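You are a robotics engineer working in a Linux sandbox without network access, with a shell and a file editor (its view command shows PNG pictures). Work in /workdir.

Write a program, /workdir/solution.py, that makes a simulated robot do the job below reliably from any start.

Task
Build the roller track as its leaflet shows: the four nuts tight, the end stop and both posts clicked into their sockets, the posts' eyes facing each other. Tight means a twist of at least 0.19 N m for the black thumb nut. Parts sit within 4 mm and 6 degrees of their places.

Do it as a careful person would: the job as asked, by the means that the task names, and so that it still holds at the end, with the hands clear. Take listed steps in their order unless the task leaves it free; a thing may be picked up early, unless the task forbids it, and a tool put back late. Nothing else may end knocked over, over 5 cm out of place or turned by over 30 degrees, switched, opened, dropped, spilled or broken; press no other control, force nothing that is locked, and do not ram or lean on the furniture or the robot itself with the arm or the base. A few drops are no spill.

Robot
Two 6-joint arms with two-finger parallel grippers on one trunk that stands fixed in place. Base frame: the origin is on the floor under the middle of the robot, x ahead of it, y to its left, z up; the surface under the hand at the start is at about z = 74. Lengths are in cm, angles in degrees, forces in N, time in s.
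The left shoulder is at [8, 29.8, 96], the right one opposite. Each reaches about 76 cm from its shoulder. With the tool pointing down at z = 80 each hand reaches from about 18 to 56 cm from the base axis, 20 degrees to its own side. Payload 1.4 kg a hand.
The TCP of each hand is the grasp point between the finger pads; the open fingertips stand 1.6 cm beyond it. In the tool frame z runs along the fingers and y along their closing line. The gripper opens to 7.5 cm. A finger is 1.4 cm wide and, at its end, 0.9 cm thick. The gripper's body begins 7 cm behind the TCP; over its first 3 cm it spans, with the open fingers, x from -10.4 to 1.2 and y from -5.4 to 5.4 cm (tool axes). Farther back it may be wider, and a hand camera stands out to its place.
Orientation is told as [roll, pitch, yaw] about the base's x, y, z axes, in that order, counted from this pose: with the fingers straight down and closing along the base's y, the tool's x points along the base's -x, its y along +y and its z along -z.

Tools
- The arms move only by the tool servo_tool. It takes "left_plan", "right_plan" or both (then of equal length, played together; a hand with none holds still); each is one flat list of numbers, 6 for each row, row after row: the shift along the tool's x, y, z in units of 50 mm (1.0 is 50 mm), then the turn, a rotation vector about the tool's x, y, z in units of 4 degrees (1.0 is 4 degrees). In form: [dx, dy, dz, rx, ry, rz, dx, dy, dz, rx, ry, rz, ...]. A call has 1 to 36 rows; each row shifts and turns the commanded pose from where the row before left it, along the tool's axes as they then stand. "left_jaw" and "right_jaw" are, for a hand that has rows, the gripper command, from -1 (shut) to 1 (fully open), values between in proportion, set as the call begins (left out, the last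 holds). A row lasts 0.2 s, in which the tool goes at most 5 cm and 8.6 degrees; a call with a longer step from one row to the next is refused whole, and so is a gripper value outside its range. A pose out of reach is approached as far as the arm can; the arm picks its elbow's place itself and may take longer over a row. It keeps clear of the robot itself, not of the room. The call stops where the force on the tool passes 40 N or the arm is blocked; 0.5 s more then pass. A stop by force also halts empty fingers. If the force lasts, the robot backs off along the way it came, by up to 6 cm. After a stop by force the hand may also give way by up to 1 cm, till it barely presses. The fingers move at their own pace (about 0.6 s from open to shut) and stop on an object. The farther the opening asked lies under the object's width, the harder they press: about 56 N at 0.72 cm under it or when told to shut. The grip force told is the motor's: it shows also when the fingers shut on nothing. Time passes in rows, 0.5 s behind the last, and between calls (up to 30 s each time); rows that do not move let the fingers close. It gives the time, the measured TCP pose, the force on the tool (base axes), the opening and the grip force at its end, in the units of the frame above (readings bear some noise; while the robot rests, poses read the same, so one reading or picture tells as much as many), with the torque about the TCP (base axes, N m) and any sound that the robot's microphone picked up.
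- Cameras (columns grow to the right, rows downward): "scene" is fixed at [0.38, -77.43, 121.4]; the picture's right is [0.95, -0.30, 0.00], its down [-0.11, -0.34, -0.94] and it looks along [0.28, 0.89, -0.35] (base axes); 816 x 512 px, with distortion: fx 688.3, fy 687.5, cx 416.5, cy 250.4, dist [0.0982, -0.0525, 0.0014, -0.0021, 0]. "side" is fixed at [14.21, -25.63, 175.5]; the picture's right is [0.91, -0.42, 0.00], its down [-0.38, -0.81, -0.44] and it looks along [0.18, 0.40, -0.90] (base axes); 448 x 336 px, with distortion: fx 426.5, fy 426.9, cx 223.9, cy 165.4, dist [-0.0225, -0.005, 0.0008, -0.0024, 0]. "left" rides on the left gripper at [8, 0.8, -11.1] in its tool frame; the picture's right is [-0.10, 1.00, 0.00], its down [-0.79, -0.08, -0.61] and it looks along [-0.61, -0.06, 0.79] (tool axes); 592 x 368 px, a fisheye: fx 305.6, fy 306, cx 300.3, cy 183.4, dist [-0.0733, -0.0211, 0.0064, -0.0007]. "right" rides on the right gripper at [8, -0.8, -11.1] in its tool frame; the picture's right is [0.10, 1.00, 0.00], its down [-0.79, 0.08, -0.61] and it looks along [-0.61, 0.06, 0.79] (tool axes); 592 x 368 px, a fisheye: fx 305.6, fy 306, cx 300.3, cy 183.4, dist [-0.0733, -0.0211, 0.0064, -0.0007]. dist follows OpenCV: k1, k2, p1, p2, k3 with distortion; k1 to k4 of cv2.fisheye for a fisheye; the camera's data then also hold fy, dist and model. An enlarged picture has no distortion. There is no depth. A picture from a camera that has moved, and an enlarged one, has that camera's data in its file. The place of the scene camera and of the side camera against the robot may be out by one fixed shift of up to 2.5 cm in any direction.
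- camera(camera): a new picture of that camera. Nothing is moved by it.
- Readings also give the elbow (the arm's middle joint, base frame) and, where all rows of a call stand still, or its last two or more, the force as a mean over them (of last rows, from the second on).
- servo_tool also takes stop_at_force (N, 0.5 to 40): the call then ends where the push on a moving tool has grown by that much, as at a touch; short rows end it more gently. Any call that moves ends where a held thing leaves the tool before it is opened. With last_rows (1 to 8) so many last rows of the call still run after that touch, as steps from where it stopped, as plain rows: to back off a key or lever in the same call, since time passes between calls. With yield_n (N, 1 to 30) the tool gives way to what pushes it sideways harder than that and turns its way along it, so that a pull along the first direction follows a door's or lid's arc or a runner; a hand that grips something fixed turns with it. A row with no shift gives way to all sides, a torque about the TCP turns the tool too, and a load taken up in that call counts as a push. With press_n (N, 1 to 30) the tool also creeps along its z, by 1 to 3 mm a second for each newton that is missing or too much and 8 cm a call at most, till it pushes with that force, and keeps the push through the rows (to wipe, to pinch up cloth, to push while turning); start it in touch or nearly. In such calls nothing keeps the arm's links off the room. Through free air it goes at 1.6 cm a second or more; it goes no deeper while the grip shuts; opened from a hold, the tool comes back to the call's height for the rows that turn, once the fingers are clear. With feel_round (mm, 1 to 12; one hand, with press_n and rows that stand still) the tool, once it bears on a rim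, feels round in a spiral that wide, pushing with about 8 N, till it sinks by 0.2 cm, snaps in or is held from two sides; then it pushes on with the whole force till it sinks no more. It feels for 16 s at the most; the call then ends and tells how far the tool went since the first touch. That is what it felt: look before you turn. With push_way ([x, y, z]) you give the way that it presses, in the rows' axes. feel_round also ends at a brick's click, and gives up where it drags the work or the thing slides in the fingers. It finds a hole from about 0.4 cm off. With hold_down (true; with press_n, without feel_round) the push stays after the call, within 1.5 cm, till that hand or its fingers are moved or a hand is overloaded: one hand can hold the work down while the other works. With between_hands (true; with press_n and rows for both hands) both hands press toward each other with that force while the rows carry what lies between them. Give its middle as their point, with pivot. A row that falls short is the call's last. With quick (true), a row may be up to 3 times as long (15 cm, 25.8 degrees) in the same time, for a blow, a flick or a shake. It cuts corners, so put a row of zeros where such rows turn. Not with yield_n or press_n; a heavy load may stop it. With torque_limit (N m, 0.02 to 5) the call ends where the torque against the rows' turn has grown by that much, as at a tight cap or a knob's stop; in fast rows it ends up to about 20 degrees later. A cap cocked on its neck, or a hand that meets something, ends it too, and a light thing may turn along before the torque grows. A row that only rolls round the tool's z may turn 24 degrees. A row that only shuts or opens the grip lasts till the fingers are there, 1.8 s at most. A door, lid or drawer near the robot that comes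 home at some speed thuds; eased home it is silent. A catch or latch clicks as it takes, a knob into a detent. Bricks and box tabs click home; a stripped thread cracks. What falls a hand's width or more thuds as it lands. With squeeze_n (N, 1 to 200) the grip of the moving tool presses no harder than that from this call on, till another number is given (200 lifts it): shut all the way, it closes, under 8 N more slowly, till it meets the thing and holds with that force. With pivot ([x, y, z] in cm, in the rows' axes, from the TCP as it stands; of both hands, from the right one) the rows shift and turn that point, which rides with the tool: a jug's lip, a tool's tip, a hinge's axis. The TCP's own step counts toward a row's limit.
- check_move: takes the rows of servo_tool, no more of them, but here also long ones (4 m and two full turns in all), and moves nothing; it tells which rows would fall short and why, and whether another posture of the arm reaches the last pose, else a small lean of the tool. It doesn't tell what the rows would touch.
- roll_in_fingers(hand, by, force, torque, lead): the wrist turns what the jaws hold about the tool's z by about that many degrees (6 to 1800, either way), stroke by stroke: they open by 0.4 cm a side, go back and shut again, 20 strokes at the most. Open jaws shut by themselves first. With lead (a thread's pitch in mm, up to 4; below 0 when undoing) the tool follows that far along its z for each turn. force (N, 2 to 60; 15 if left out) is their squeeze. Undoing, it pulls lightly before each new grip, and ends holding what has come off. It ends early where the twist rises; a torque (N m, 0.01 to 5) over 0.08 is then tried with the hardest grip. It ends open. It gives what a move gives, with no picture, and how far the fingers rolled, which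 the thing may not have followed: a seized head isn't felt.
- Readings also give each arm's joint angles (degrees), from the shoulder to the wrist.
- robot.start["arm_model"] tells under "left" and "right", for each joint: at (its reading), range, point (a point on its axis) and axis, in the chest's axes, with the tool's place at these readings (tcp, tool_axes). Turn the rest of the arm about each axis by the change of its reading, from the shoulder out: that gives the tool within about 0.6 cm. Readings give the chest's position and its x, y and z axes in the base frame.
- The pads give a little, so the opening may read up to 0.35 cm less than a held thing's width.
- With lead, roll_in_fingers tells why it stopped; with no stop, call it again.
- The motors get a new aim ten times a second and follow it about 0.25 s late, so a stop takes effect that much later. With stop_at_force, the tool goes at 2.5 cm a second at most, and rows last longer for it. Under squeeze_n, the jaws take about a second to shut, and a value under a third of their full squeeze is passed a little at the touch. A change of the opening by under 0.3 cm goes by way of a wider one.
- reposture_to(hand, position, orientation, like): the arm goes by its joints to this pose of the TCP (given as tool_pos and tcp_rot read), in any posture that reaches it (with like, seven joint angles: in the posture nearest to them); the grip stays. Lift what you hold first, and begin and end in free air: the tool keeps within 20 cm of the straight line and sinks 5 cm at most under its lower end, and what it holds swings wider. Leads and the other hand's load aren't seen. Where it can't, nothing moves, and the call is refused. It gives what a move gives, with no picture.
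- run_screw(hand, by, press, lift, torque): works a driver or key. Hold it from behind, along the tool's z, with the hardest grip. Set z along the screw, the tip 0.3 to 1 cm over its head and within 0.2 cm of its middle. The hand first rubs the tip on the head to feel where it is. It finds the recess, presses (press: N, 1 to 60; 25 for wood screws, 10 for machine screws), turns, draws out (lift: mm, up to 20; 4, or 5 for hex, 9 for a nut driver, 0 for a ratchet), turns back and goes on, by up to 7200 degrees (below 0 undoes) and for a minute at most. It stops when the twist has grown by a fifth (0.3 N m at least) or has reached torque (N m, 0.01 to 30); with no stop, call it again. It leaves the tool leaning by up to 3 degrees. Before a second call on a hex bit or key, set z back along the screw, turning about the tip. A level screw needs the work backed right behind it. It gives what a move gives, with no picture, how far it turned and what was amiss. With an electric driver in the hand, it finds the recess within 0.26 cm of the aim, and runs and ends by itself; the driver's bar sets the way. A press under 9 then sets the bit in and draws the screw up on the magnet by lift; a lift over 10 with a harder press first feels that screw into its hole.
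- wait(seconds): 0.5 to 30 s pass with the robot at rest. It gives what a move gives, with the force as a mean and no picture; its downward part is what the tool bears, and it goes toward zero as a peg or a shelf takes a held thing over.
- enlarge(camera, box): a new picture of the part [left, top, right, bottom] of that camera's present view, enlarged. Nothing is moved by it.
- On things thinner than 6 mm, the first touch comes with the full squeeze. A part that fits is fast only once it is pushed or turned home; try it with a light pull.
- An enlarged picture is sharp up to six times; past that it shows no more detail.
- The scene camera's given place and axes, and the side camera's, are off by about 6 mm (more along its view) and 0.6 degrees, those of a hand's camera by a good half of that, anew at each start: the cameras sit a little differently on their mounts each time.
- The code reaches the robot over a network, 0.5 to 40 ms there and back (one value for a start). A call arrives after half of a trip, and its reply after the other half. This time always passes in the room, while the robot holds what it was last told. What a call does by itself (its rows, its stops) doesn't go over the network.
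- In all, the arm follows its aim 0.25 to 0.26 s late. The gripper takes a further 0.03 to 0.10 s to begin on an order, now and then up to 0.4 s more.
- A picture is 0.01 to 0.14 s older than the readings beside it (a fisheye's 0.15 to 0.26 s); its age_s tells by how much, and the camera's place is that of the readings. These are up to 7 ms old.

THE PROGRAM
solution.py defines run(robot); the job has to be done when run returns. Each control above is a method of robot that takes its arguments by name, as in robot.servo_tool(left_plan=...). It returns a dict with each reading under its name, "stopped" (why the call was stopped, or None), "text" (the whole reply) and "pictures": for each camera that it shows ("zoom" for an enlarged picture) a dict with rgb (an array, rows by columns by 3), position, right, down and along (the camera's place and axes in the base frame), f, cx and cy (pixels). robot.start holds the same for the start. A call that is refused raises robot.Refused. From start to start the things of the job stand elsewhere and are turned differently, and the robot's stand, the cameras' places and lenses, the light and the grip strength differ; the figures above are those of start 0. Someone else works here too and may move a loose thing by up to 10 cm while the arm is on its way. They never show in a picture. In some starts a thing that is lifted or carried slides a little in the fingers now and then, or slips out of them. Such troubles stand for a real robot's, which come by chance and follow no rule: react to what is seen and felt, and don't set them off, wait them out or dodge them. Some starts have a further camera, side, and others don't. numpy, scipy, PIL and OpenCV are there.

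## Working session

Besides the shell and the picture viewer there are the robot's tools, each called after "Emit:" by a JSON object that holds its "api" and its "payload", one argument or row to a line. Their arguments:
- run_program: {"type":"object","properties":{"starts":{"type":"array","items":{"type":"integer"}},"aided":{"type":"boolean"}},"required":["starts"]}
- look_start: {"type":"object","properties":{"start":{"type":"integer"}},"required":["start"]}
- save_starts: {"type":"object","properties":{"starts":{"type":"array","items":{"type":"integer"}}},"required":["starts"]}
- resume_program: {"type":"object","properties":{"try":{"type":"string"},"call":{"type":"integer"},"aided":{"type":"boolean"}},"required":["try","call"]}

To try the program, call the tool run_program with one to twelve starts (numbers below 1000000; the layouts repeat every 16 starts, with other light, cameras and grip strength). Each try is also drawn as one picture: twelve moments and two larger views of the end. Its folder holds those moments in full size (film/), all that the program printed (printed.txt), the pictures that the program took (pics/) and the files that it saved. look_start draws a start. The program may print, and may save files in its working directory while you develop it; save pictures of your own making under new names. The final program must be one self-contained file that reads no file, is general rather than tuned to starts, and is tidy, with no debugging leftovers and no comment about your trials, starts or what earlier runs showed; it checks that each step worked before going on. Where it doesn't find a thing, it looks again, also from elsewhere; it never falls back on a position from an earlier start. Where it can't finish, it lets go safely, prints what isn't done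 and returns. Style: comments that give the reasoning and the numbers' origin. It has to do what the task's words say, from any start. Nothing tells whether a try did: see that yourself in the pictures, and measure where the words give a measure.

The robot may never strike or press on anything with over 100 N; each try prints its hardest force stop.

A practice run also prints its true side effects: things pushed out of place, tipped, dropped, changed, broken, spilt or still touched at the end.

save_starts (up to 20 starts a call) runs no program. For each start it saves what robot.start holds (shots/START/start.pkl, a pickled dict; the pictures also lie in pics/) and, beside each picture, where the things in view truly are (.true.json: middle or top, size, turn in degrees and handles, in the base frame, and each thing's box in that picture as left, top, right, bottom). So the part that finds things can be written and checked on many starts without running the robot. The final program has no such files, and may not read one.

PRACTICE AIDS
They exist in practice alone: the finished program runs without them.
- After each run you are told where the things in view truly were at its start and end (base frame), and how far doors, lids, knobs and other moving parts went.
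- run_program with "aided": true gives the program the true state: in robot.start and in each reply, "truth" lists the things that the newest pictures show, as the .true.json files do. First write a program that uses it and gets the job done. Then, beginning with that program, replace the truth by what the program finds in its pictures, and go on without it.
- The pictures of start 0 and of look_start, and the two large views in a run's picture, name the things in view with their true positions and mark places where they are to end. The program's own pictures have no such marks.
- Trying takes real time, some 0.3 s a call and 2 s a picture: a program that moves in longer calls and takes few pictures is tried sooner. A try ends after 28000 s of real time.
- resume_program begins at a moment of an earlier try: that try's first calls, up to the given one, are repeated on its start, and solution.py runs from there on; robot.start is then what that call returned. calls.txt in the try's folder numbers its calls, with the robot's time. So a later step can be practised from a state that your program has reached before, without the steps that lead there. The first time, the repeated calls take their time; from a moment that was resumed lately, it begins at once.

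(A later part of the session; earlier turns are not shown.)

```bash
cd /workdir; wc -l src/*; cat src/10_geometry* src/20_models*
```

```text
  170 src/10_geometry.py
  138 src/20_models.py
  248 src/30_vision.py
  146 src/35_search.py
  264 src/40_arm.py
  220 src/50_survey.py
  257 src/60_plan.py
  277 src/70_hands.py
   75 src/80_job.py
 1795 total
"""Builds the roller track: side plates, rollers, rails, nuts, end stop and posts, in the leaflet's order.

The arms read some degrees off, and the fits are a millimetre wide. So the hand cameras do the measuring: wire models
of the parts are fitted to the edges in their pictures. That first calibrates each arm, then finds each part just
before it is gripped, and last shows the held part and its seat in one picture, whatever the arm's error is.

Lengths are in cm, angles in degrees, poses are 4 x 4 matrices in the base frame unless they are named otherwise.
"""
import functools
import itertools

import cv2
import numpy as np
from scipy.optimize import least_squares
from scipy.spatial import ConvexHull
from scipy.spatial.transform import Rotation

TABLE = 74.0  # the surface's height, from the task


class Trouble(Exception):
    """A step did not work out; the text says what was seen or felt."""


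class Astray(Trouble):
    """A part is not where it was thought to be."""


# ---------------------------------------------------------------------------------------------------------- geometry

def shift(x=0.0, y=0.0, z=0.0):
    M = np.eye(4)
    M[:3, 3] = x, y, z
    return M


def turn(axis, degrees):
    M = np.eye(4)
    i, j = (axis + 1) % 3, (axis + 2) % 3
    M[i, i] = M[j, j] = np.cos(np.radians(degrees))
    M[j, i] = np.sin(np.radians(degrees))
    M[i, j] = -M[j, i]
    return M


def Rx(degrees):
    return turn(0, degrees)


def Ry(degrees):
    return turn(1, degrees)


def Rz(degrees):
    return turn(2, degrees)


def step(x):
    """The pose that shifts by x[:3] and turns by the rotation vector x[3:]."""
    M = shift(*x[:3])
    M[:3, :3] = cv2.Rodrigues(np.radians(np.asarray(x[3:], float)))[0]
    return M


def twist(M):
    """The inverse of step."""
    return np.r_[M[:3, 3], Rotation.from_matrix(M[:3, :3]).as_rotvec(degrees=True)]


def inv(M):
    N = np.eye(4)
    N[:3, :3], N[:3, 3] = M[:3, :3].T, -M[:3, 3] @ M[:3, :3]
    return N


def apply(M, P):
    return np.asarray(P, float) @ M[:3, :3].T + M[:3, 3]


def norm(v):
    return np.linalg.norm(v, axis=-1)


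def unit(v):
    return v / (norm(v)[..., None] + 1e-12)


def heading(M):
    return np.degrees(np.arctan2(M[1, 0], M[0, 0]))


def tilt(M):
    return np.degrees(np.arccos(min(abs(M[2, 2]), 1.0)))


def level(M):
    """The upright frame at the place of M."""
    return shift(*M[:3, 3]) @ Rz(heading(M))


def first(items):
    return items[0]


def ramp(x, zero, one):
    return np.clip((x - zero) / (one - zero), 0, 1)


def box(x, y, z):
    return np.array(list(itertools.product(x, y, z)), float)


def drum(levels, sides=24):
    """Corners of a round body about z from (radius, height) pairs; its mean radius is the one given."""
    a = np.arange(sides) * 2 * np.pi / sides
    ring = np.c_[np.cos(a), np.sin(a)] * 2 / (1 + np.cos(np.pi / sides))
    return np.vstack([np.c_[r * ring, np.full(sides, z)] for r, z in levels])


class Solid:
    """A union of convex pieces, with the edges that a picture can show of it.

    Each edge is (start, end, normal of one face, normal of the other). holes are rims in an upper face. With
    grounded, edges on z = 0 are left out, because the contact shadow smears them.
    """

    def __init__(self, pieces, holes=(), grounded=False):
        planes, edges = [], []
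        for V in pieces:
            hull = ConvexHull(V)
            faces = hull.equations
            planes.append(faces[np.unique(np.round(faces, 4), axis=0, return_index=True)[1]])
            edges += [[*V[np.delete(corners, k)], faces[i, :3], faces[j, :3]]
                      for i, corners in enumerate(hull.simplices) for k, j in enumerate(hull.neighbors[i])
                      if j > i and faces[i, :3] @ faces[j, :3] < 0.9999]
        self.planes, self.first = np.vstack(planes), np.cumsum([0] + [len(p) for p in planes[:-1]])
        self.corners = np.vstack(pieces)
        self.bounds = box(*zip(self.corners.min(0), self.corners.max(0)))
        self.middle = self.bounds.mean(0)
        self.radius = norm(self.corners - self.middle).max()
        points = np.vstack([np.linspace(a, b, 2 + int(norm(b - a) / 0.5)) for a, b, _, _ in edges])
        self.points = points[np.unique(np.round(points / 0.3), axis=0, return_index=True)[1]]
        kept = []
        for a, b, m, n in edges:
            if grounded and max(a[2], b[2]) < 1e-3:
                continue
            # Where another piece covers either face, the edge is only a seam.
            P = a + np.linspace(0.0125, 0.9875, 40)[:, None] * (b - a)
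            bare = np.minimum(self.gap(P + 0.01 * (m - unit(n - m * (m @ n)))),
                              self.gap(P + 0.01 * (n - unit(m - n * (m @ n))))) >= 0
            kept += [[a + (b - a) * i / 40, a + (b - a) * j / 40, m, n]
                     for i, j in np.flatnonzero(np.diff(np.r_[0, bare, 0])).reshape(-1, 2)]
        sharp = [m @ n < 0.85 for _, _, m, n in kept]  # blunter edges are facets of a round face
        kept += [[a, b, (0, 0, 1), (0, 0, 1)] for rim in holes for a, b in zip(rim, np.roll(rim, 1, 0))]
        self.edges = np.array(kept, float)
        self.sharp = np.array(sharp + [True] * (len(kept) - len(sharp)))

    def gap(self, P):
        """How far the points are outside; a little too small off the corners, negative inside."""
        return np.maximum.reduceat(P @ self.planes[:, :3].T + self.planes[:, 3], self.first, axis=1).min(1)

    def hides(self, P, eye, margin=0.0):
        """Which of the lines from the points to the eye pass through the solid."""
        a = (P @ self.planes[:, :3].T + self.planes[:, 3] - margin).astype(np.float32)
        b = (self.planes[:, :3] @ eye + self.planes[:, 3] - margin).astype(np.float32)
        t = a / (a - b + 1e-9)
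        enter, leave = np.where(a > 0, np.where(b > 0, 2, t), 0), np.where((a <= 0) & (b > 0), t, 1)
        return (np.maximum.reduceat(enter, self.first, axis=1) < np.minimum.reduceat(leave, self.first, axis=1)).any(1)


# ------------------------------------------------------------------------------------------------------------ models
# All sizes were measured by fitting these shapes to close pictures of the kit. The bed's frame has x along the track
# toward the red socket, y toward the white socket and z up from the table.

PITCH, GAUGE, STUD_X, SOCKET_Y = 3.6, 3.6, 10.8, 6.2
BED_TOP, SOCKET_TOP, PILLAR_TOP, RAIL_TOP, STUD_TOP = 1.0, 1.78, 5.6, 6.8, 7.8
SIGNS = (1, -1)


def pair(x):
    return -x, x


def bed_solid():
    floor = BED_TOP - 0.05  # the board's rounded edge shows this much lower than its top
    pieces = [box(pair(12.5), pair(8), (0, floor))]
    pillar = [np.vstack([box((10.03, 11.6), pair(0.89), (floor, 5.42)), box((10.17, 11.6), pair(0.89), [PILLAR_TOP])]),
              drum([(0.29, PILLAR_TOP), (0.29, STUD_TOP - 0.08), (0.21, STUD_TOP)], 16) + (STUD_X, 0, 0)]
    pillar += [np.vstack([box((9.2, 10.03), (s * 0.34, s * 0.89), (floor, 5.42)),
                          box((9.2, 10.17), (s * 0.51, s * 0.89), [PILLAR_TOP])]) for s in SIGNS]
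    pieces += [P * (sx, 1, 1) + (0, sy * GAUGE, 0) for sx in SIGNS for sy in SIGNS for P in pillar]
    wall = np.vstack([box([r], pair(r), [z]) for r, z in
                      ((1.5, floor), (1.5, SOCKET_TOP), (1.23, SOCKET_TOP), (1.13, 1.63), (1.13, floor))])
    pieces += [apply(shift(*at) @ Rz(a), wall) for at in ((0, SOCKET_Y), (0, -SOCKET_Y), (STUD_X, 0))
               for a in (0, 90, 180, 270)]
    return Solid(pieces, grounded=True)


def teeth(length, notch):
    """The x ranges between five notches of that half width."""
    cuts = [-length] + [i * PITCH + s * notch for i in range(-2, 3) for s in (-1, 1)] + [length]
    return list(zip(cuts[::2], cuts[1::2]))


def plate_pieces():
    return [box(pair(9.9), pair(0.3), (0, 3.14))] + [
        np.vstack([box(a, pair(0.3), (3.14, 4.44)), box(b, pair(0.3), [4.6])])
        for a, b in zip(teeth(9.9, 0.34), teeth(9.9, 0.49))]


def rack_pieces():
    return [box(pair(9.5), pair(4.2), (0, 0.75))] + [
        box((7 * sx, 9 * sx), (2.6 * sy + 0.45 * s, 2.6 * sy + 1.2 * s), (0.75, 2.18))
        for sx, sy, s in itertools.product(SIGNS, repeat=3)]


def tray_pieces():
    return [box(pair(9.4), pair(4.4), (0, 0.45))] + [
        box(x, (3.3 * s, 3.9 * s), (0.45, 2.5)) for x in teeth(9.0, 0.35) for s in SIGNS]


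def roller_pieces():
    return [apply(Rx(90), P) for P in [drum([(0.88, -3.1), (1, -2.98), (1, 2.98), (0.88, 3.1)])] +
            [drum([(0.29, 3.1 * s), (0.29, 4.14 * s), (0.24, 4.19 * s)], 16) for s in SIGNS]]


def post_solid():
    """The eye looks along y."""
    return Solid([box(pair(1.1), pair(1.1), (0, 1.17)), box(pair(0.575), pair(0.575), (1.17, 6.25)),
                  box(pair(0.97), pair(0.76), (6.25, 8.36)),
                  apply(shift(z=7.32) @ Rx(-90), drum([(0.67, 0.76), (0.67, 1.16)]))])


def on_leaflet(up, along, out=(0,)):
    """Points on the leaning leaflet. Its frame lies under the last panel, the one with the track from above."""
    return apply(shift(-2.4, 0, 0.6) @ Ry(-60), box(up, along, out))


def leaflet_solid():
    rims = [on_leaflet(up, along)[[0, 1, 3, 2]] for up, along in
            (((0.8, 27), (-6.4, 33.8)), ((0.8, 27), (7.0, 20.4)), ((9.5, 18.3), (-6.4, 33.8)), ((1.2, 8.1), pair(5.3)))]
    return Solid([on_leaflet((0, 31), (-7.3, 34.7), (-0.3, 0))], rims)


IN_RACK = [shift(0, 2.6 * s, 0.8) for s in SIGNS]
IN_TRAY = [shift(PITCH * i, 0, 2.0) for i in range(-2, 3)]
SOLIDS = {
    "bed": bed_solid(), "plate": Solid(plate_pieces()), "roller": Solid(roller_pieces()),
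    "rack": Solid(rack_pieces(), grounded=True), "tray": Solid(tray_pieces(), grounded=True),
    "full rack": Solid(rack_pieces() + [apply(M, P) for M in IN_RACK for P in plate_pieces()], grounded=True),
    "full tray": Solid(tray_pieces() + [apply(M, roller_pieces()[0]) for M in IN_TRAY], grounded=True),
    "rail": Solid([box(pair(11.82), pair(0.8), (0, 1.16))],
                  [drum([(0.34, 1.16)], 16) + (s * STUD_X, 0, 0) for s in SIGNS]),
    "nut": Solid([drum([(1.2, 0.4), (1.2, 1.4)]), drum([(0.6, 0), (0.6, 0.4)], 8)], [drum([(0.4, 1.4)], 16)], True),
    "stop": Solid([box(pair(1.1), pair(1.1), (0, 1.17)), box(pair(0.48), pair(2.2), (1.35, 6.85))]),
    "reflector": post_solid(), "sender": post_solid(), "leaflet": leaflet_solid(),
    "stand": Solid([box((4, 16.4), pair(42), (78, 87.5))]),  # the front of the slab that bears the arms, in the base frame
}

# The gripper in the tool frame. A finger is a wedge that flares away from the camera; its inner face is at y = 0.
TIP = 1.6
FINGER_OUTLINE = np.array([  # as the hand camera sees it: outer edge, tip, and the far edge of the inner face
    [0.53, 2.4, -5.18], [0.51, 0.77, -1.26], [0.5, 0.36, 1.08], [0.53, 0.25, 1.47], [0.48, 0.04, 1.43],
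    [-0.46, -0.01, 1.47], [-1.77, 0.0, 0.16], [-2.98, 0.08, -1.19], [-4.75, 0.2, -3.17]])


def finger_solids(levels):
    """Both fingers from cross sections (z, x near the camera, far x, thickness)."""
    cuts = [box((near, far), (0, thick), [z]) for z, near, far, thick in levels]
    return [Solid([np.vstack(two) * (1, s, 1) for two in zip(cuts, cuts[1:])]) for s in SIGNS]


SEEN_FINGERS = finger_solids([(1.47, 0.53, -0.5, 0.28), (-1.26, 0.53, -3.1, 0.78), (-7, 0.6, -8.5, 3.2)])
SOLID_FINGERS = finger_solids([(TIP, 0.7, -0.7, 0.9), (-1.2, 0.7, -3.1, 0.9), (-4, 0.8, -5.6, 2), (-7, 1.2, -10.4, 2.6)])
PALM = Solid([box((-10.4, 1.6), pair(6), (-10, -7)), box((-10, 0), pair(4), (-20, -10))])
CAMERA = Solid([apply(shift(8, 0, -11.1) @ Ry(-37.6), box(pair(2), pair(2.8), (-3.5, 0.2)))])


def gripper(tool, width, fingers):
    return [(f, tool @ shift(y=s * width / 2)) for f, s in zip(fingers, SIGNS)] + [(PALM, tool)]


class Thing:
    """A thing on the table, or in a holder (bed, rack, tray or arm) with which it moves; local is its pose in that."""

    def __init__(self, kind, local, holder=None):
        self.kind, self.local, self.holder = kind, local, holder

    def put(self, pose, holder):
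        self.local, self.holder = inv(holder.pose) @ pose if holder else pose, holder

    @property
    def pose(self):
        return self.holder.pose @ self.local if self.holder else self.local

    @property
    def solid(self):
        return SOLIDS[self.kind]

    @property
    def middle(self):
        return apply(self.pose, self.solid.middle)

    @property
    def bounds(self):
        return apply(self.pose, self.solid.bounds)
```

```bash
cd /workdir; cat src/30_vision* src/35_search*
```

```text
# ------------------------------------------------------------------------------------------------------------- vision

HUES = {  # middle and half width of the hue, least saturation
    "red": (0, 17, 0.4), "blue": (218, 20, 0.4), "green": (143, 25, 0.35), "yellow": (50, 12, 0.5), "wood": (34, 13, 0.25)}
PAINT = {"roller": "green", "rail": "yellow", "stop": "red", "sender": "blue"}


class View:
    """An enlarged hand-camera picture. Its pose follows the arm's calibration, also a later one."""

    def __init__(self, arm, picture):
        self.arm, self.rgb = arm, picture["rgb"]
        self.width = max(arm.width, PARTS[arm.held.kind].width if arm.held else 0)  # the fingers give round a load
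        self.read = joints(shift(*-arm.told_base) @ picture_pose(picture) @ inv(arm.told_mount)) + arm.lash
        self.f, self.centre = picture["f"], np.array([picture["cx"], picture["cy"]]) - 0.5
        self.size = np.array(self.rgb.shape[1::-1])
        lab = cv2.GaussianBlur(cv2.cvtColor(self.rgb.astype(np.float32) / 255, cv2.COLOR_RGB2Lab), (0, 0), 0.6)
        self.lab = (100 * lab).astype(np.int16)  # whole hundredths take half the memory
        self.maps, self.fix = {}, np.eye(4)
        self.beside = []  # the other hand's solids, with their poses

    @property
    def tool(self):
        return self.fix @ self.arm.forward(self.read + self.arm.offsets)

    @property
    def pose(self):
        return self.tool @ self.arm.mount

    def project(self, Q):
        return Q[..., :2] / np.maximum(Q[..., 2:], 1e-3) * self.f + self.centre

    def profiles(self, px, normal, reach):
        """Lab colours across the picture's edges, a pixel apart and averaged a little along them."""
        across = np.arange(-reach, reach + 1)[:, None] * normal[:, None]
        return sum(sample(self.lab, (px + k * normal[:, ::-1] * (1, -1))[:, None] + across) / 300 for k in (-1.7, 0, 1.7))

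    def colour(self, name):
        """How well each pixel has the colour, from 0 to 255; "open" marks those that the gripper does not hide."""
        if "open" not in self.maps:
            self.sort_colours()
        if name == "busy" and name not in self.maps:
            reach = int(self.f / 25) | 1  # the width of a post's stem, seen from afar
            self.maps[name] = cv2.dilate(self.edges()[0], np.ones((reach, reach), np.uint8))
        return 255 - self.maps[name[4:]] if name.startswith("not ") else self.maps[name]

    def sort_colours(self):
        free = np.full(self.rgb.shape[:2], 255, np.uint8)
        for solid, M in gripper(np.eye(4), self.width, SEEN_FINGERS):
            Q = apply(inv(self.arm.mount) @ M, solid.points)
            cv2.fillConvexPoly(free, cv2.convexHull(self.project(Q[Q[:, 2] > 1.5]).astype(np.int32)), 0)
        rgb = cv2.GaussianBlur(self.rgb, (0, 0), 0.8).astype(np.float32) + 4
        self.white = self.arm.white
        if self.white is None:
            # The table is grey, so in a wide view the commonest tint near grey is that of the light and the camera.
            some = rgb[::6, ::6][free[::6, ::6] > 0]
            tints, tint = np.log(some / some.mean(1, keepdims=True)), np.zeros(3)
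            for width in (0.3, 0.2, 0.12, 0.08):
                grey = np.exp(-0.5 * (norm(tints - tint) / width) ** 2) * some.mean(1)
                tint = grey @ tints / (grey.sum() + 1e-6)
            self.white = np.exp(tint) * np.percentile(some.mean(1)[grey >= np.median(grey)], 80)
        hue, saturation, value = cv2.split(cv2.cvtColor((rgb / self.white).astype(np.float32), cv2.COLOR_RGB2HSV))
        maps = {key: ramp(abs((hue - middle + 180) % 360 - 180), half + 4, half - 4) * ramp(saturation, least - 0.1, least + 0.1)
                for key, (middle, half, least) in HUES.items()}
        maps["dark"] = ramp(value, 0.8, 0.55) * ramp(saturation, 0.45, 0.3)
        maps["lighter"] = 1 - 0.6 * maps["dark"]  # asks little, as shadows and the bench's edge are dark too
        maps["black"] = ramp(value, 0.5, 0.3) * ramp(saturation, 0.6, 0.4)
        maps["pale"] = ramp(value, 0.3, 0.5) * ramp(saturation, 0.3, 0.18)
        self.maps.update({key: (255 * m).astype(np.uint8) for key, m in maps.items()}, open=free)

    def edges(self):
        """How clear an edge each pixel has, and across which direction, in steps of 1/256 of a half turn."""
        if "edges" not in self.maps:
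            lab = cv2.GaussianBlur(self.lab.astype(np.float32) / 100, (0, 0), 0.7)
            dx, dy = (cv2.Sobel(lab, cv2.CV_32F, i, 1 - i) / 8 for i in (1, 0))
            xx, yy, xy = (dx * dx).sum(2), (dy * dy).sum(2), (dx * dy).sum(2)
            self.maps["edges"] = ((255 * (xx + yy) / (xx + yy + 1)).astype(np.uint8),
                                  (np.arctan2(2 * xy, xx - yy) * 128 / np.pi % 256).astype(np.uint8))
        return self.maps["edges"]


def sample(image, px):
    return cv2.remap(image, px.astype(np.float32), None, cv2.INTER_LINEAR, borderMode=cv2.BORDER_REPLICATE)


def outline(view, thing, others, spacing):
    """Points on the edges that the view shows of a thing: their places, directions and, on its silhouette, ways out."""
    camera, M = view.pose, thing.pose
    N = inv(camera) @ M
    eye, E = inv(N)[:3, 3], thing.solid.edges
    front = np.einsum("ek,efk->fe", eye - E[:, 0], E[:, 2:]) > 0
    rim = front[0] ^ front[1]
    drawn = rim | thing.solid.sharp & front[0]
    E, rim = E[drawn], rim[drawn]
    ends = apply(N, E[:, :2])
    ends[..., 2] = np.maximum(ends[..., 2], 2)
    length = np.minimum(norm(view.project(ends[:, 0]) - view.project(ends[:, 1])), 3000)
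    count = np.diff(np.r_[0, np.round(np.cumsum(length) / spacing)]).astype(int)
    e = np.repeat(np.arange(len(E)), count)
    t = (np.arange(len(e)) - np.repeat(np.cumsum(count) - count, count) + 0.5) / count[e]
    P = E[e, 0] + t[:, None] * (E[e, 1] - E[e, 0])
    Q = apply(N, P)
    px = view.project(Q)
    ok = (Q[:, 2] > 2) & (px > 3).all(1) & (px < view.size - 4).all(1)
    P, e = P[ok], e[ok]
    blockers = [(thing.solid, M, 0)] + [(s, W, 0.03) for s, W in gripper(view.tool, view.width, SEEN_FINGERS) + view.beside]
    for other, W, margin in blockers + [(t.solid, t.pose, 0.04) for t in others if t is not thing]:
        A, source = apply(inv(W) @ M, P + 0.02 * (E[e, 2] + E[e, 3])), apply(inv(W), camera[:3, 3])
        near = np.flatnonzero(norm(np.cross(unit(A - source), other.middle - source)) < other.radius + 0.2)
        if len(near):
            gone = near[other.hides(A[near], source, margin)]
            P, e = np.delete(P, gone, 0), np.delete(e, gone)
    R = M[:3, :3].T
    return apply(M, P), unit(E[e, 1] - E[e, 0]) @ R, (E[e, 2] + E[e, 3]) * rim[e, None] @ R


class Match:
    """The four strongest picture edges beside each point of some things' outlines, up to reach cm away."""

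    def __init__(self, view, things, reach, others):
        self.view, self.from_base = view, inv(view.pose)
        outlines = [outline(view, thing, [*things, *others], 5 if reach < 0.3 else 9) for thing in things]
        self.P, along, out = map(np.vstack, zip(*outlines))
        if not len(self.P):
            return
        Q = apply(self.from_base, self.P)
        self.px = view.project(Q)
        self.normal = unit(view.project(apply(self.from_base, self.P + 0.01 * along)) - self.px)[:, ::-1] * (1, -1)
        self.scale = view.f / np.median(Q[:, 2])
        self.reach = np.clip(reach * self.scale, 2.5, 40)
        r = int(np.ceil(self.reach))
        colours = view.profiles(self.px, self.normal, r + 2)
        slope = norm(colours[:, 2:] - colours[:, :-2]) / 2
        a, b, c = slope[:, :-2], slope[:, 1:-1], slope[:, 2:]
        peaks = np.where((b > a) & (b >= c), b, 0)
        best = np.argsort(-peaks, axis=1)[:, :4]
        fraction = np.clip((a - c) / np.minimum(2 * (a - 2 * b + c), -1e-6), -0.5, 0.5)
        self.offset = best - r + np.take_along_axis(fraction, best, 1)
        peaks = np.take_along_axis(peaks, best, 1)
        # One Lab unit a pixel is about what stands out from the grain.
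        self.strength = peaks ** 2 / (peaks ** 2 + 1) * np.sqrt(peaks / (peaks[:, :1] + 1e-6))
        # An edge of a painted part counts little unless it has that colour on its inner side, or on both sides.
        side = np.sum((view.project(apply(self.from_base, self.P + 0.01 * out)) - self.px) * self.normal, 1)
        inner = (0.5 + np.sign(side.round(6)) / 2)[:, None]
        kinds = np.repeat([thing.kind for thing in things], [len(P) for P, _, _ in outlines])
        for kind in set(kinds) & set(PAINT):
            before, after = (sample(view.colour(PAINT[kind]), self.px[:, None] + (self.offset + k)[..., None] *
                                    self.normal[:, None]) / 255 for k in (-3, 3))
            self.strength[kinds == kind] *= (0.3 + 0.7 * (inner * before + (1 - inner) * after))[kinds == kind]

    def weigh(self, move, sigma):
        Q = apply(self.from_base @ move, self.P)
        miss = self.offset - np.sum((self.view.project(Q) - self.px) * self.normal, 1)[:, None]
        return Q, miss, self.strength * np.exp(-0.5 * (miss / sigma) ** 2)

    def hits(self, move):
        """How well each point lies on an edge. Edges are rounded by some 0.03 cm, which close up is over a pixel."""
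        return self.weigh(move, max(1, 0.035 * self.scale))[2].max(1)

    def equations(self, move, frame, sigma):
        """Normal equations for a further step in the given frame."""
        Q, miss, w = self.weigh(move, sigma)
        total = w.sum(1)
        miss = (w * miss).sum(1) / (total + 1e-9)
        w = total / (total + 0.15) / (2 * max(sigma, 1)) ** 2  # halved, as neighbouring points err together
        N = self.from_base @ frame
        g = np.c_[self.normal, -np.sum(self.normal * Q[:, :2], 1) / Q[:, 2]] * self.view.f / Q[:, 2:] @ N[:3, :3]
        J = np.c_[g, np.radians(np.cross(apply(inv(N), Q), g))]
        return J.T @ (J * w[:, None]), J.T @ (w * miss)


class Fit:
    """Moves some things, as one, onto the edges in the views; pose is where the first of them comes to lie.

    doubt holds the standard errors of their places in cm and degrees, along and about the axes of frame (the first
    thing's upright frame if none is given), and x a first step. score is the share of the outline that ends on edges.
    """

    def __init__(self, things, views, doubt, reaches=(0.5, 0.2, 0.08), others=(), frame=None, x=np.zeros(6)):
        frame = level(things[0].pose) if frame is None else frame
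        prior, others = np.diag(1 / np.square(doubt)), [thing for thing in others if thing not in things]
        for reach in reaches:
            begun = frame @ step(x)
            moved = [Thing(thing.kind, begun @ inv(frame) @ thing.pose) for thing in things]
            matches = [m for m in (Match(view, moved, reach, others) for view in views) if len(m.P)]
            for share in np.geomspace(0.5, 0.2, 6):
                F, H, g = frame @ step(x), prior.copy(), -prior @ x
                for m in matches:
                    h, b = m.equations(F @ inv(begun), F, max(share * m.reach, 0.8))
                    H, g = H + h, g + b
                x = twist(step(x) @ step(1.3 * np.linalg.solve(H, g)))  # reweighting converges slowly, so overshoot
        self.move, self.x, self.information = frame @ step(x) @ inv(frame), x, H - prior
        self.pose = self.move @ things[0].pose
        hits = [m.hits(frame @ step(x) @ inv(begun)) for m in matches]
        self.each = np.array([(h.mean(), len(h)) for h in hits]).ravel()
        self.count = sum(map(len, hits))
        self.score = sum(h.sum() for h in hits) / (self.count + 5)


def best_fit(things, views, doubt, starts, others, frame=None, reach=0.5):
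    """Tries a fit from several first steps, since parallel edges and shadows offer false ones."""
    rough = [Fit(things, views, doubt, (reach, 0.6 * reach), others, frame, np.asarray(x, float)) for x in starts]
    rough.sort(key=lambda fit: -fit.score)
    fits = [Fit(things, views, doubt, (0.2, 0.08), others, frame, fit.x) for fit in rough[:2]]
    return max(fits, key=lambda fit: fit.score)


def finger_outline(view, mount):
    """Pixels on both fingers' silhouettes, with their outward normals."""
    counts = (16, 12, 6, 3, 0, 6, 10, 10)
    P, D = np.array([(a + (i + 0.5) / n * (b - a), unit(b - a))
                     for a, b, n in zip(FINGER_OUTLINE, FINGER_OUTLINE[1:], counts) for i in range(n)]).swapaxes(0, 1)
    P = np.vstack([(P + (0, view.width / 2, 0)) * (1, s, 1) for s in SIGNS])
    D = np.vstack([D * (s, 1, s) for s in SIGNS])
    px = view.project(apply(inv(mount), P))
    return px, unit(view.project(apply(inv(mount), P + 0.01 * D)) - px)[:, ::-1] * (-1, 1)


def find_mount(arm, views):
    """The camera's pose in the tool frame, from pictures of the dark fingers at two openings."""
    shifts = box(range(-90, 91, 3), range(-90, 91, 3), [0])[:, :2]
    score = 0
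    for view in views:
        slope = np.stack(np.gradient(cv2.GaussianBlur(view.lab[..., 0] / 100, (0, 0), 3))[::-1], -1)
        px, normal = finger_outline(view, arm.told_mount)
        at = np.clip(np.round(px + shifts[:, None]), 0, view.size - 1).astype(int)
        score += np.clip(np.sum(slope[at[..., 1], at[..., 0]] * normal, -1), 0, 3).mean(1)
    x = np.r_[-shifts[score.argmax()] / views[0].f * 13, 0, 0, 0, 0]  # the fingers are some 13 cm from the camera
    doubt = np.repeat([0.4, 0.25], 3)  # how differently the cameras sit on their mounts
    for reach in (20, 10, 5, 3):
        seen = []
        for view in views:
            px, normal = finger_outline(view, arm.told_mount @ step(x))
            light = view.profiles(px, normal, reach + 2)[..., 0]
            slope = (light[:, 2:] - light[:, :-2]) / 2
            k = slope[:, 1:-1].argmax(1)
            a, b, c = (slope[np.arange(len(k)), k + i] for i in range(3))
            offset = k - reach + np.clip((a - c) / np.minimum(2 * (a - 2 * b + c), -1e-6), -0.5, 0.5)
            ok = (b > 2) & (px > 5).all(1) & (px < view.size - 6).all(1)
            seen.append((view, ok, normal, px + offset[:, None] * normal))
        result = least_squares(lambda x: np.concatenate(
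            [np.sum((finger_outline(view, arm.told_mount @ step(x))[0] - px) * normal, 1)[ok]
             for view, ok, normal, px in seen] + [x / doubt]), x, loss="soft_l1", max_nfev=12)
        x = result.x
    # The outline has 252 points in the two pictures; a true fit has most of them within a pixel.
    return arm.told_mount @ step(x) if np.sum(abs(result.fun) < 1) > 130 else None


# ------------------------------------------------------------------------------------------------------------- search

def column(*heights):
    return box([0], [0], heights)


# For each kind: the turn after which it looks the same, the grid step of a search, and points that have a colour seen
# from any side ("not" for those beside it that must not have it). The first group lies about the upright axis.
LOOKS = {
    "bed": (360, 1.0, [("dark", box((-2, 2), (-2, 2), [1])), ("dark", box((-7, -3.5, 3.5, 7), (-6, 0, 6), [1])),
                       ("red", box((9.5, 12.1), pair(1.3), [1.7])), ("blue", box(pair(1.3), (-7.5, -4.9), [1.7]))]),
    "full tray": (180, 0.7, [("green", column(2)), ("green", box(np.arange(-2, 3) * PITCH, (-2.3, 0, 2.3), [2])),
                             ("wood", box((-8.5, -5.4, -1.8, 1.8, 5.4, 8.5), pair(3.6), [2.2]))]),
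    "full rack": (180, 0.7, [("wood", column(0.75)), ("wood", box((-8.5, -4, 0, 4, 8.5), (-3.5, 0, 3.5), [0.75])),
                             ("not wood", np.vstack([box(pair(12), (-3, 0, 3), [0]), box((-6, 0, 6), pair(7), [0])]))]),
    "leaflet": (80, 0.7, [("green", on_leaflet([4.7], (-0.5, 0, 0.5))), ("yellow", on_leaflet((3.1, 6.3), (-3, 0, 3))),
                          ("not dark", on_leaflet((1.6, 10.5, 20), (8, 19, 22, 33)))]),
    "rail": (180, 0.5, [("yellow", column(0.6)), ("yellow", box((-11.4, -8, -4, 4, 8, 11.4), pair(0.4), [0.6])),
                        ("not yellow", box(pair(13.2), [0], [0.3])), ("not yellow", box((-8, 0, 8), pair(1.9), [0.6]))]),
    "roller": (180, 0.5, [("green", column(0)), ("green", box(pair(0.5), (-2.5, 0, 2.5), [0])),
                          ("not green", box([0], pair(4), [0]))]),
    "nut": (0, 0.4, [("dark", drum([(0.6, 0.9)], 6)), ("lighter", drum([(2.1, 0.8)], 10))]),
    "stop": (180, 0.5, [("red", column(0.6, 2, 4, 6.3)), ("red", box([0], pair(1.7), (2, 4, 6.3)))]),
    "sender": (90, 0.5, [("blue", column(0.6, 2, 3.5, 5, 6.6, 7.8))]),
    "reflector": (90, 0.4, [("busy", column(0.6, 3, 5, 7.5)), ("pale", column(0.6, 2, 3.5, 5, 6.6, 7.8))]),
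}


def lookup(view, Q):
    """Rows and columns of points in the camera's frame, and which of them the picture shows."""
    px = view.project(Q) + 0.5
    x, y = np.moveaxis(np.clip(px, 0, view.size - 1).astype(np.int32), -1, 0)
    return (y, x), (Q[..., 2] > 2) & (px > 0).all(-1) & (px < view.size).all(-1) & (view.colour("open")[y, x] > 0)


def placed(N, P):
    """The points P under each of the poses N."""
    return np.einsum("kij,nj->kni", N[:, :3, :3], P, optimize=True) + N[:, None, :3, 3]


def colour_score(groups, poses, views, spread=0.0, unseen=0.2):
    """For each pose, how well the marks have their colours, forgiving spread cm; a hidden group scores unseen."""
    score = 1.0
    for name, P in groups:
        total, count = 0.0, 0.0
        for view in views:
            Q = placed(inv(view.pose) @ poses, P)
            at, seen = lookup(view, Q)
            if seen.any():
                size = 2 * int(spread * view.f / np.median(Q[seen, 2])) + 1
                image = cv2.dilate(view.colour(name), np.ones((size, size), np.uint8))
                total, count = total + (image[at] / 255 * seen).mean(1), count + seen.mean(1)
        score = score * (total + 0.1 * unseen) / (count + 0.1)
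    return score * np.ones(len(poses))


def edge_score(solid, poses, views, spread):
    """For each pose, how much better the pictures' edges agree with the solid's than with edges across them."""
    lengths = norm(solid.edges[:, 1] - solid.edges[:, 0]) * solid.sharp
    at = np.linspace(0, lengths.sum(), 122)[1:-1]
    e = np.searchsorted(np.cumsum(lengths), at)
    a, b, m, n = solid.edges[e].swapaxes(0, 1)
    P = b + unit(a - b) * (np.cumsum(lengths)[e] - at)[:, None]
    total, count = 0.0, 20.0
    for view in views:
        N = inv(view.pose) @ poses
        Q = placed(N, P)
        (y, x), seen = lookup(view, Q)
        if seen.any():
            rays = -np.einsum("kij,ki->kj", N[:, :3, :3], N[:, :3, 3])[:, None] - P
            seen &= np.maximum(np.sum(rays * m, -1), np.sum(rays * n, -1)) > 0
            along = view.project(placed(N, P + 0.05 * unit(b - a))) - view.project(Q)
            k = np.round(np.arctan2(along[..., 0], -along[..., 1]) * 8 / np.pi).astype(int) % 8
            size = 2 * int(spread * view.f / np.median(Q[..., 2]).clip(8) + 0.5) + 1
            clear, across = view.edges()
            maps = np.array([cv2.dilate(clear * (across - np.uint8((32 * i - 25) % 256) < 51), np.ones((size, size), np.uint8))
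                             for i in range(8)])
            total = total + ((maps[k, y, x] / 255 - maps[(k + 4) % 8, y, x] / 510) * seen).sum(1)
            count = count + seen.sum(1)
    return total / count * np.ones(len(poses))


def candidates(kind, views, allowed, count, rest=np.eye(4), spread=0.0):
    """The likeliest poses of a thing that rests on the table where the function allowed says so, best first."""
    period, grid, groups = LOOKS[kind]
    solid = SOLIDS[kind]
    cells = box(np.arange(18, 85, grid), np.arange(-50, 60, grid), [TABLE])  # what the arms reach, and the leaflet
    cells = cells[allowed(cells)]
    poses = np.tile(rest, (len(cells), 1, 1))
    poses[:, :3, 3] += cells
    score = colour_score(groups[:1], poses, views, spread)
    cells = cells[np.argsort(-score)[:min(np.sum(score > 0.3), 6000)]]
    if not len(cells):
        return []
    span = norm(apply(rest, solid.corners)[:, :2]).max()
    turns = np.linspace(0, period, int(np.radians(period) * span / grid / 1.2) + 1, endpoint=False)
    best, scores = np.zeros((0, 4, 4)), np.zeros(0)
    for angle in turns:
        poses = np.tile(Rz(angle) @ rest, (len(cells), 1, 1))
        poses[:, :3, 3] += cells
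        best, scores = np.r_[best, poses], np.r_[scores, colour_score(groups, poses, views, spread)]
        keep = np.argsort(-scores)[:400 if kind in PAINT or span > 5 else 6000]  # small grey things are told by edges
        best, scores = best[keep], scores[keep]
    scores *= np.concatenate([edge_score(solid, best[i:i + 1000], views, 0.55 * grid + spread)
                              for i in range(0, len(best), 1000)]).clip(0.01)
    found = []
    while len(found) < count and scores.max() > 0:
        found.append(best[scores.argmax()])
        scores[norm(best[:, :3, 3] - found[-1][:3, 3]) < min(span, 2.0) + 0.2] = 0
    return found


def shown(view, solid, M):
    """The share of a solid that lies in the picture and clear of the gripper."""
    return lookup(view, apply(inv(view.pose) @ M, solid.points))[1].mean()


def vouch(kind, views, guess, others):
    """Fits a candidate in each view that shows it, as the views disagree by millimetres. Gives a score and a pose."""
    solid, fits, hits = SOLIDS[kind], [], []
    for view in views:
        if shown(view, solid, guess) > 0.4:
            fits.append(Fit([Thing(kind, guess)], [view], (0.4, 0.4, 0.05, 0.2, 0.2, 15), (0.6, 0.3, 0.12), others))
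            colour = colour_score(LOOKS[kind][2], fits[-1].pose[None], [view], unseen=1)[0]
            hits.append(fits[-1].score * fits[-1].count * min((2 if kind in PAINT else 1.25) * colour, 1))
    return (sum(hits) / (sum(f.count for f in fits) + 10), fits[np.argmax(hits)].pose) if fits else (0.0, guess)


def eye_forward(post, views, others):
    """The post's pose with its eye along y: of its four quarter turns, that with most of the eye's colour in place."""
    marks = apply(shift(0, 1.18, 7.32) @ Rx(90), drum([(0.2, 0), (0.45, 0)], 8))
    marks = np.vstack([marks, apply(shift(0, 0.98, 7.32) @ Rx(90), drum([(0.7, 0)], 16))])
    colour, poses, votes = "red" if post.kind == "reflector" else "black", [post.pose @ Rz(90 * k) for k in range(4)], []
    for M in poses:
        votes.append(0.0)
        for view in views:
            if shown(view, post.solid, M) > 0.4:
                W = Fit([Thing(post.kind, M)], [view], (0.3, 0.3, 0.05, 0.2, 0.2, 4), (0.4, 0.15), others).pose
                Q = apply(inv(view.pose) @ W, marks)
                at, seen = lookup(view, Q)
                seen &= ~post.solid.hides(marks, apply(inv(W), view.pose[:3, 3]))
                votes[-1] += np.sum((view.colour(colour)[at] / 255 - 0.3) * seen * view.f / Q[:, 2])
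    LOG("eye", post.kind, np.array(votes).round())
    return poses[np.argmax(votes)]
```

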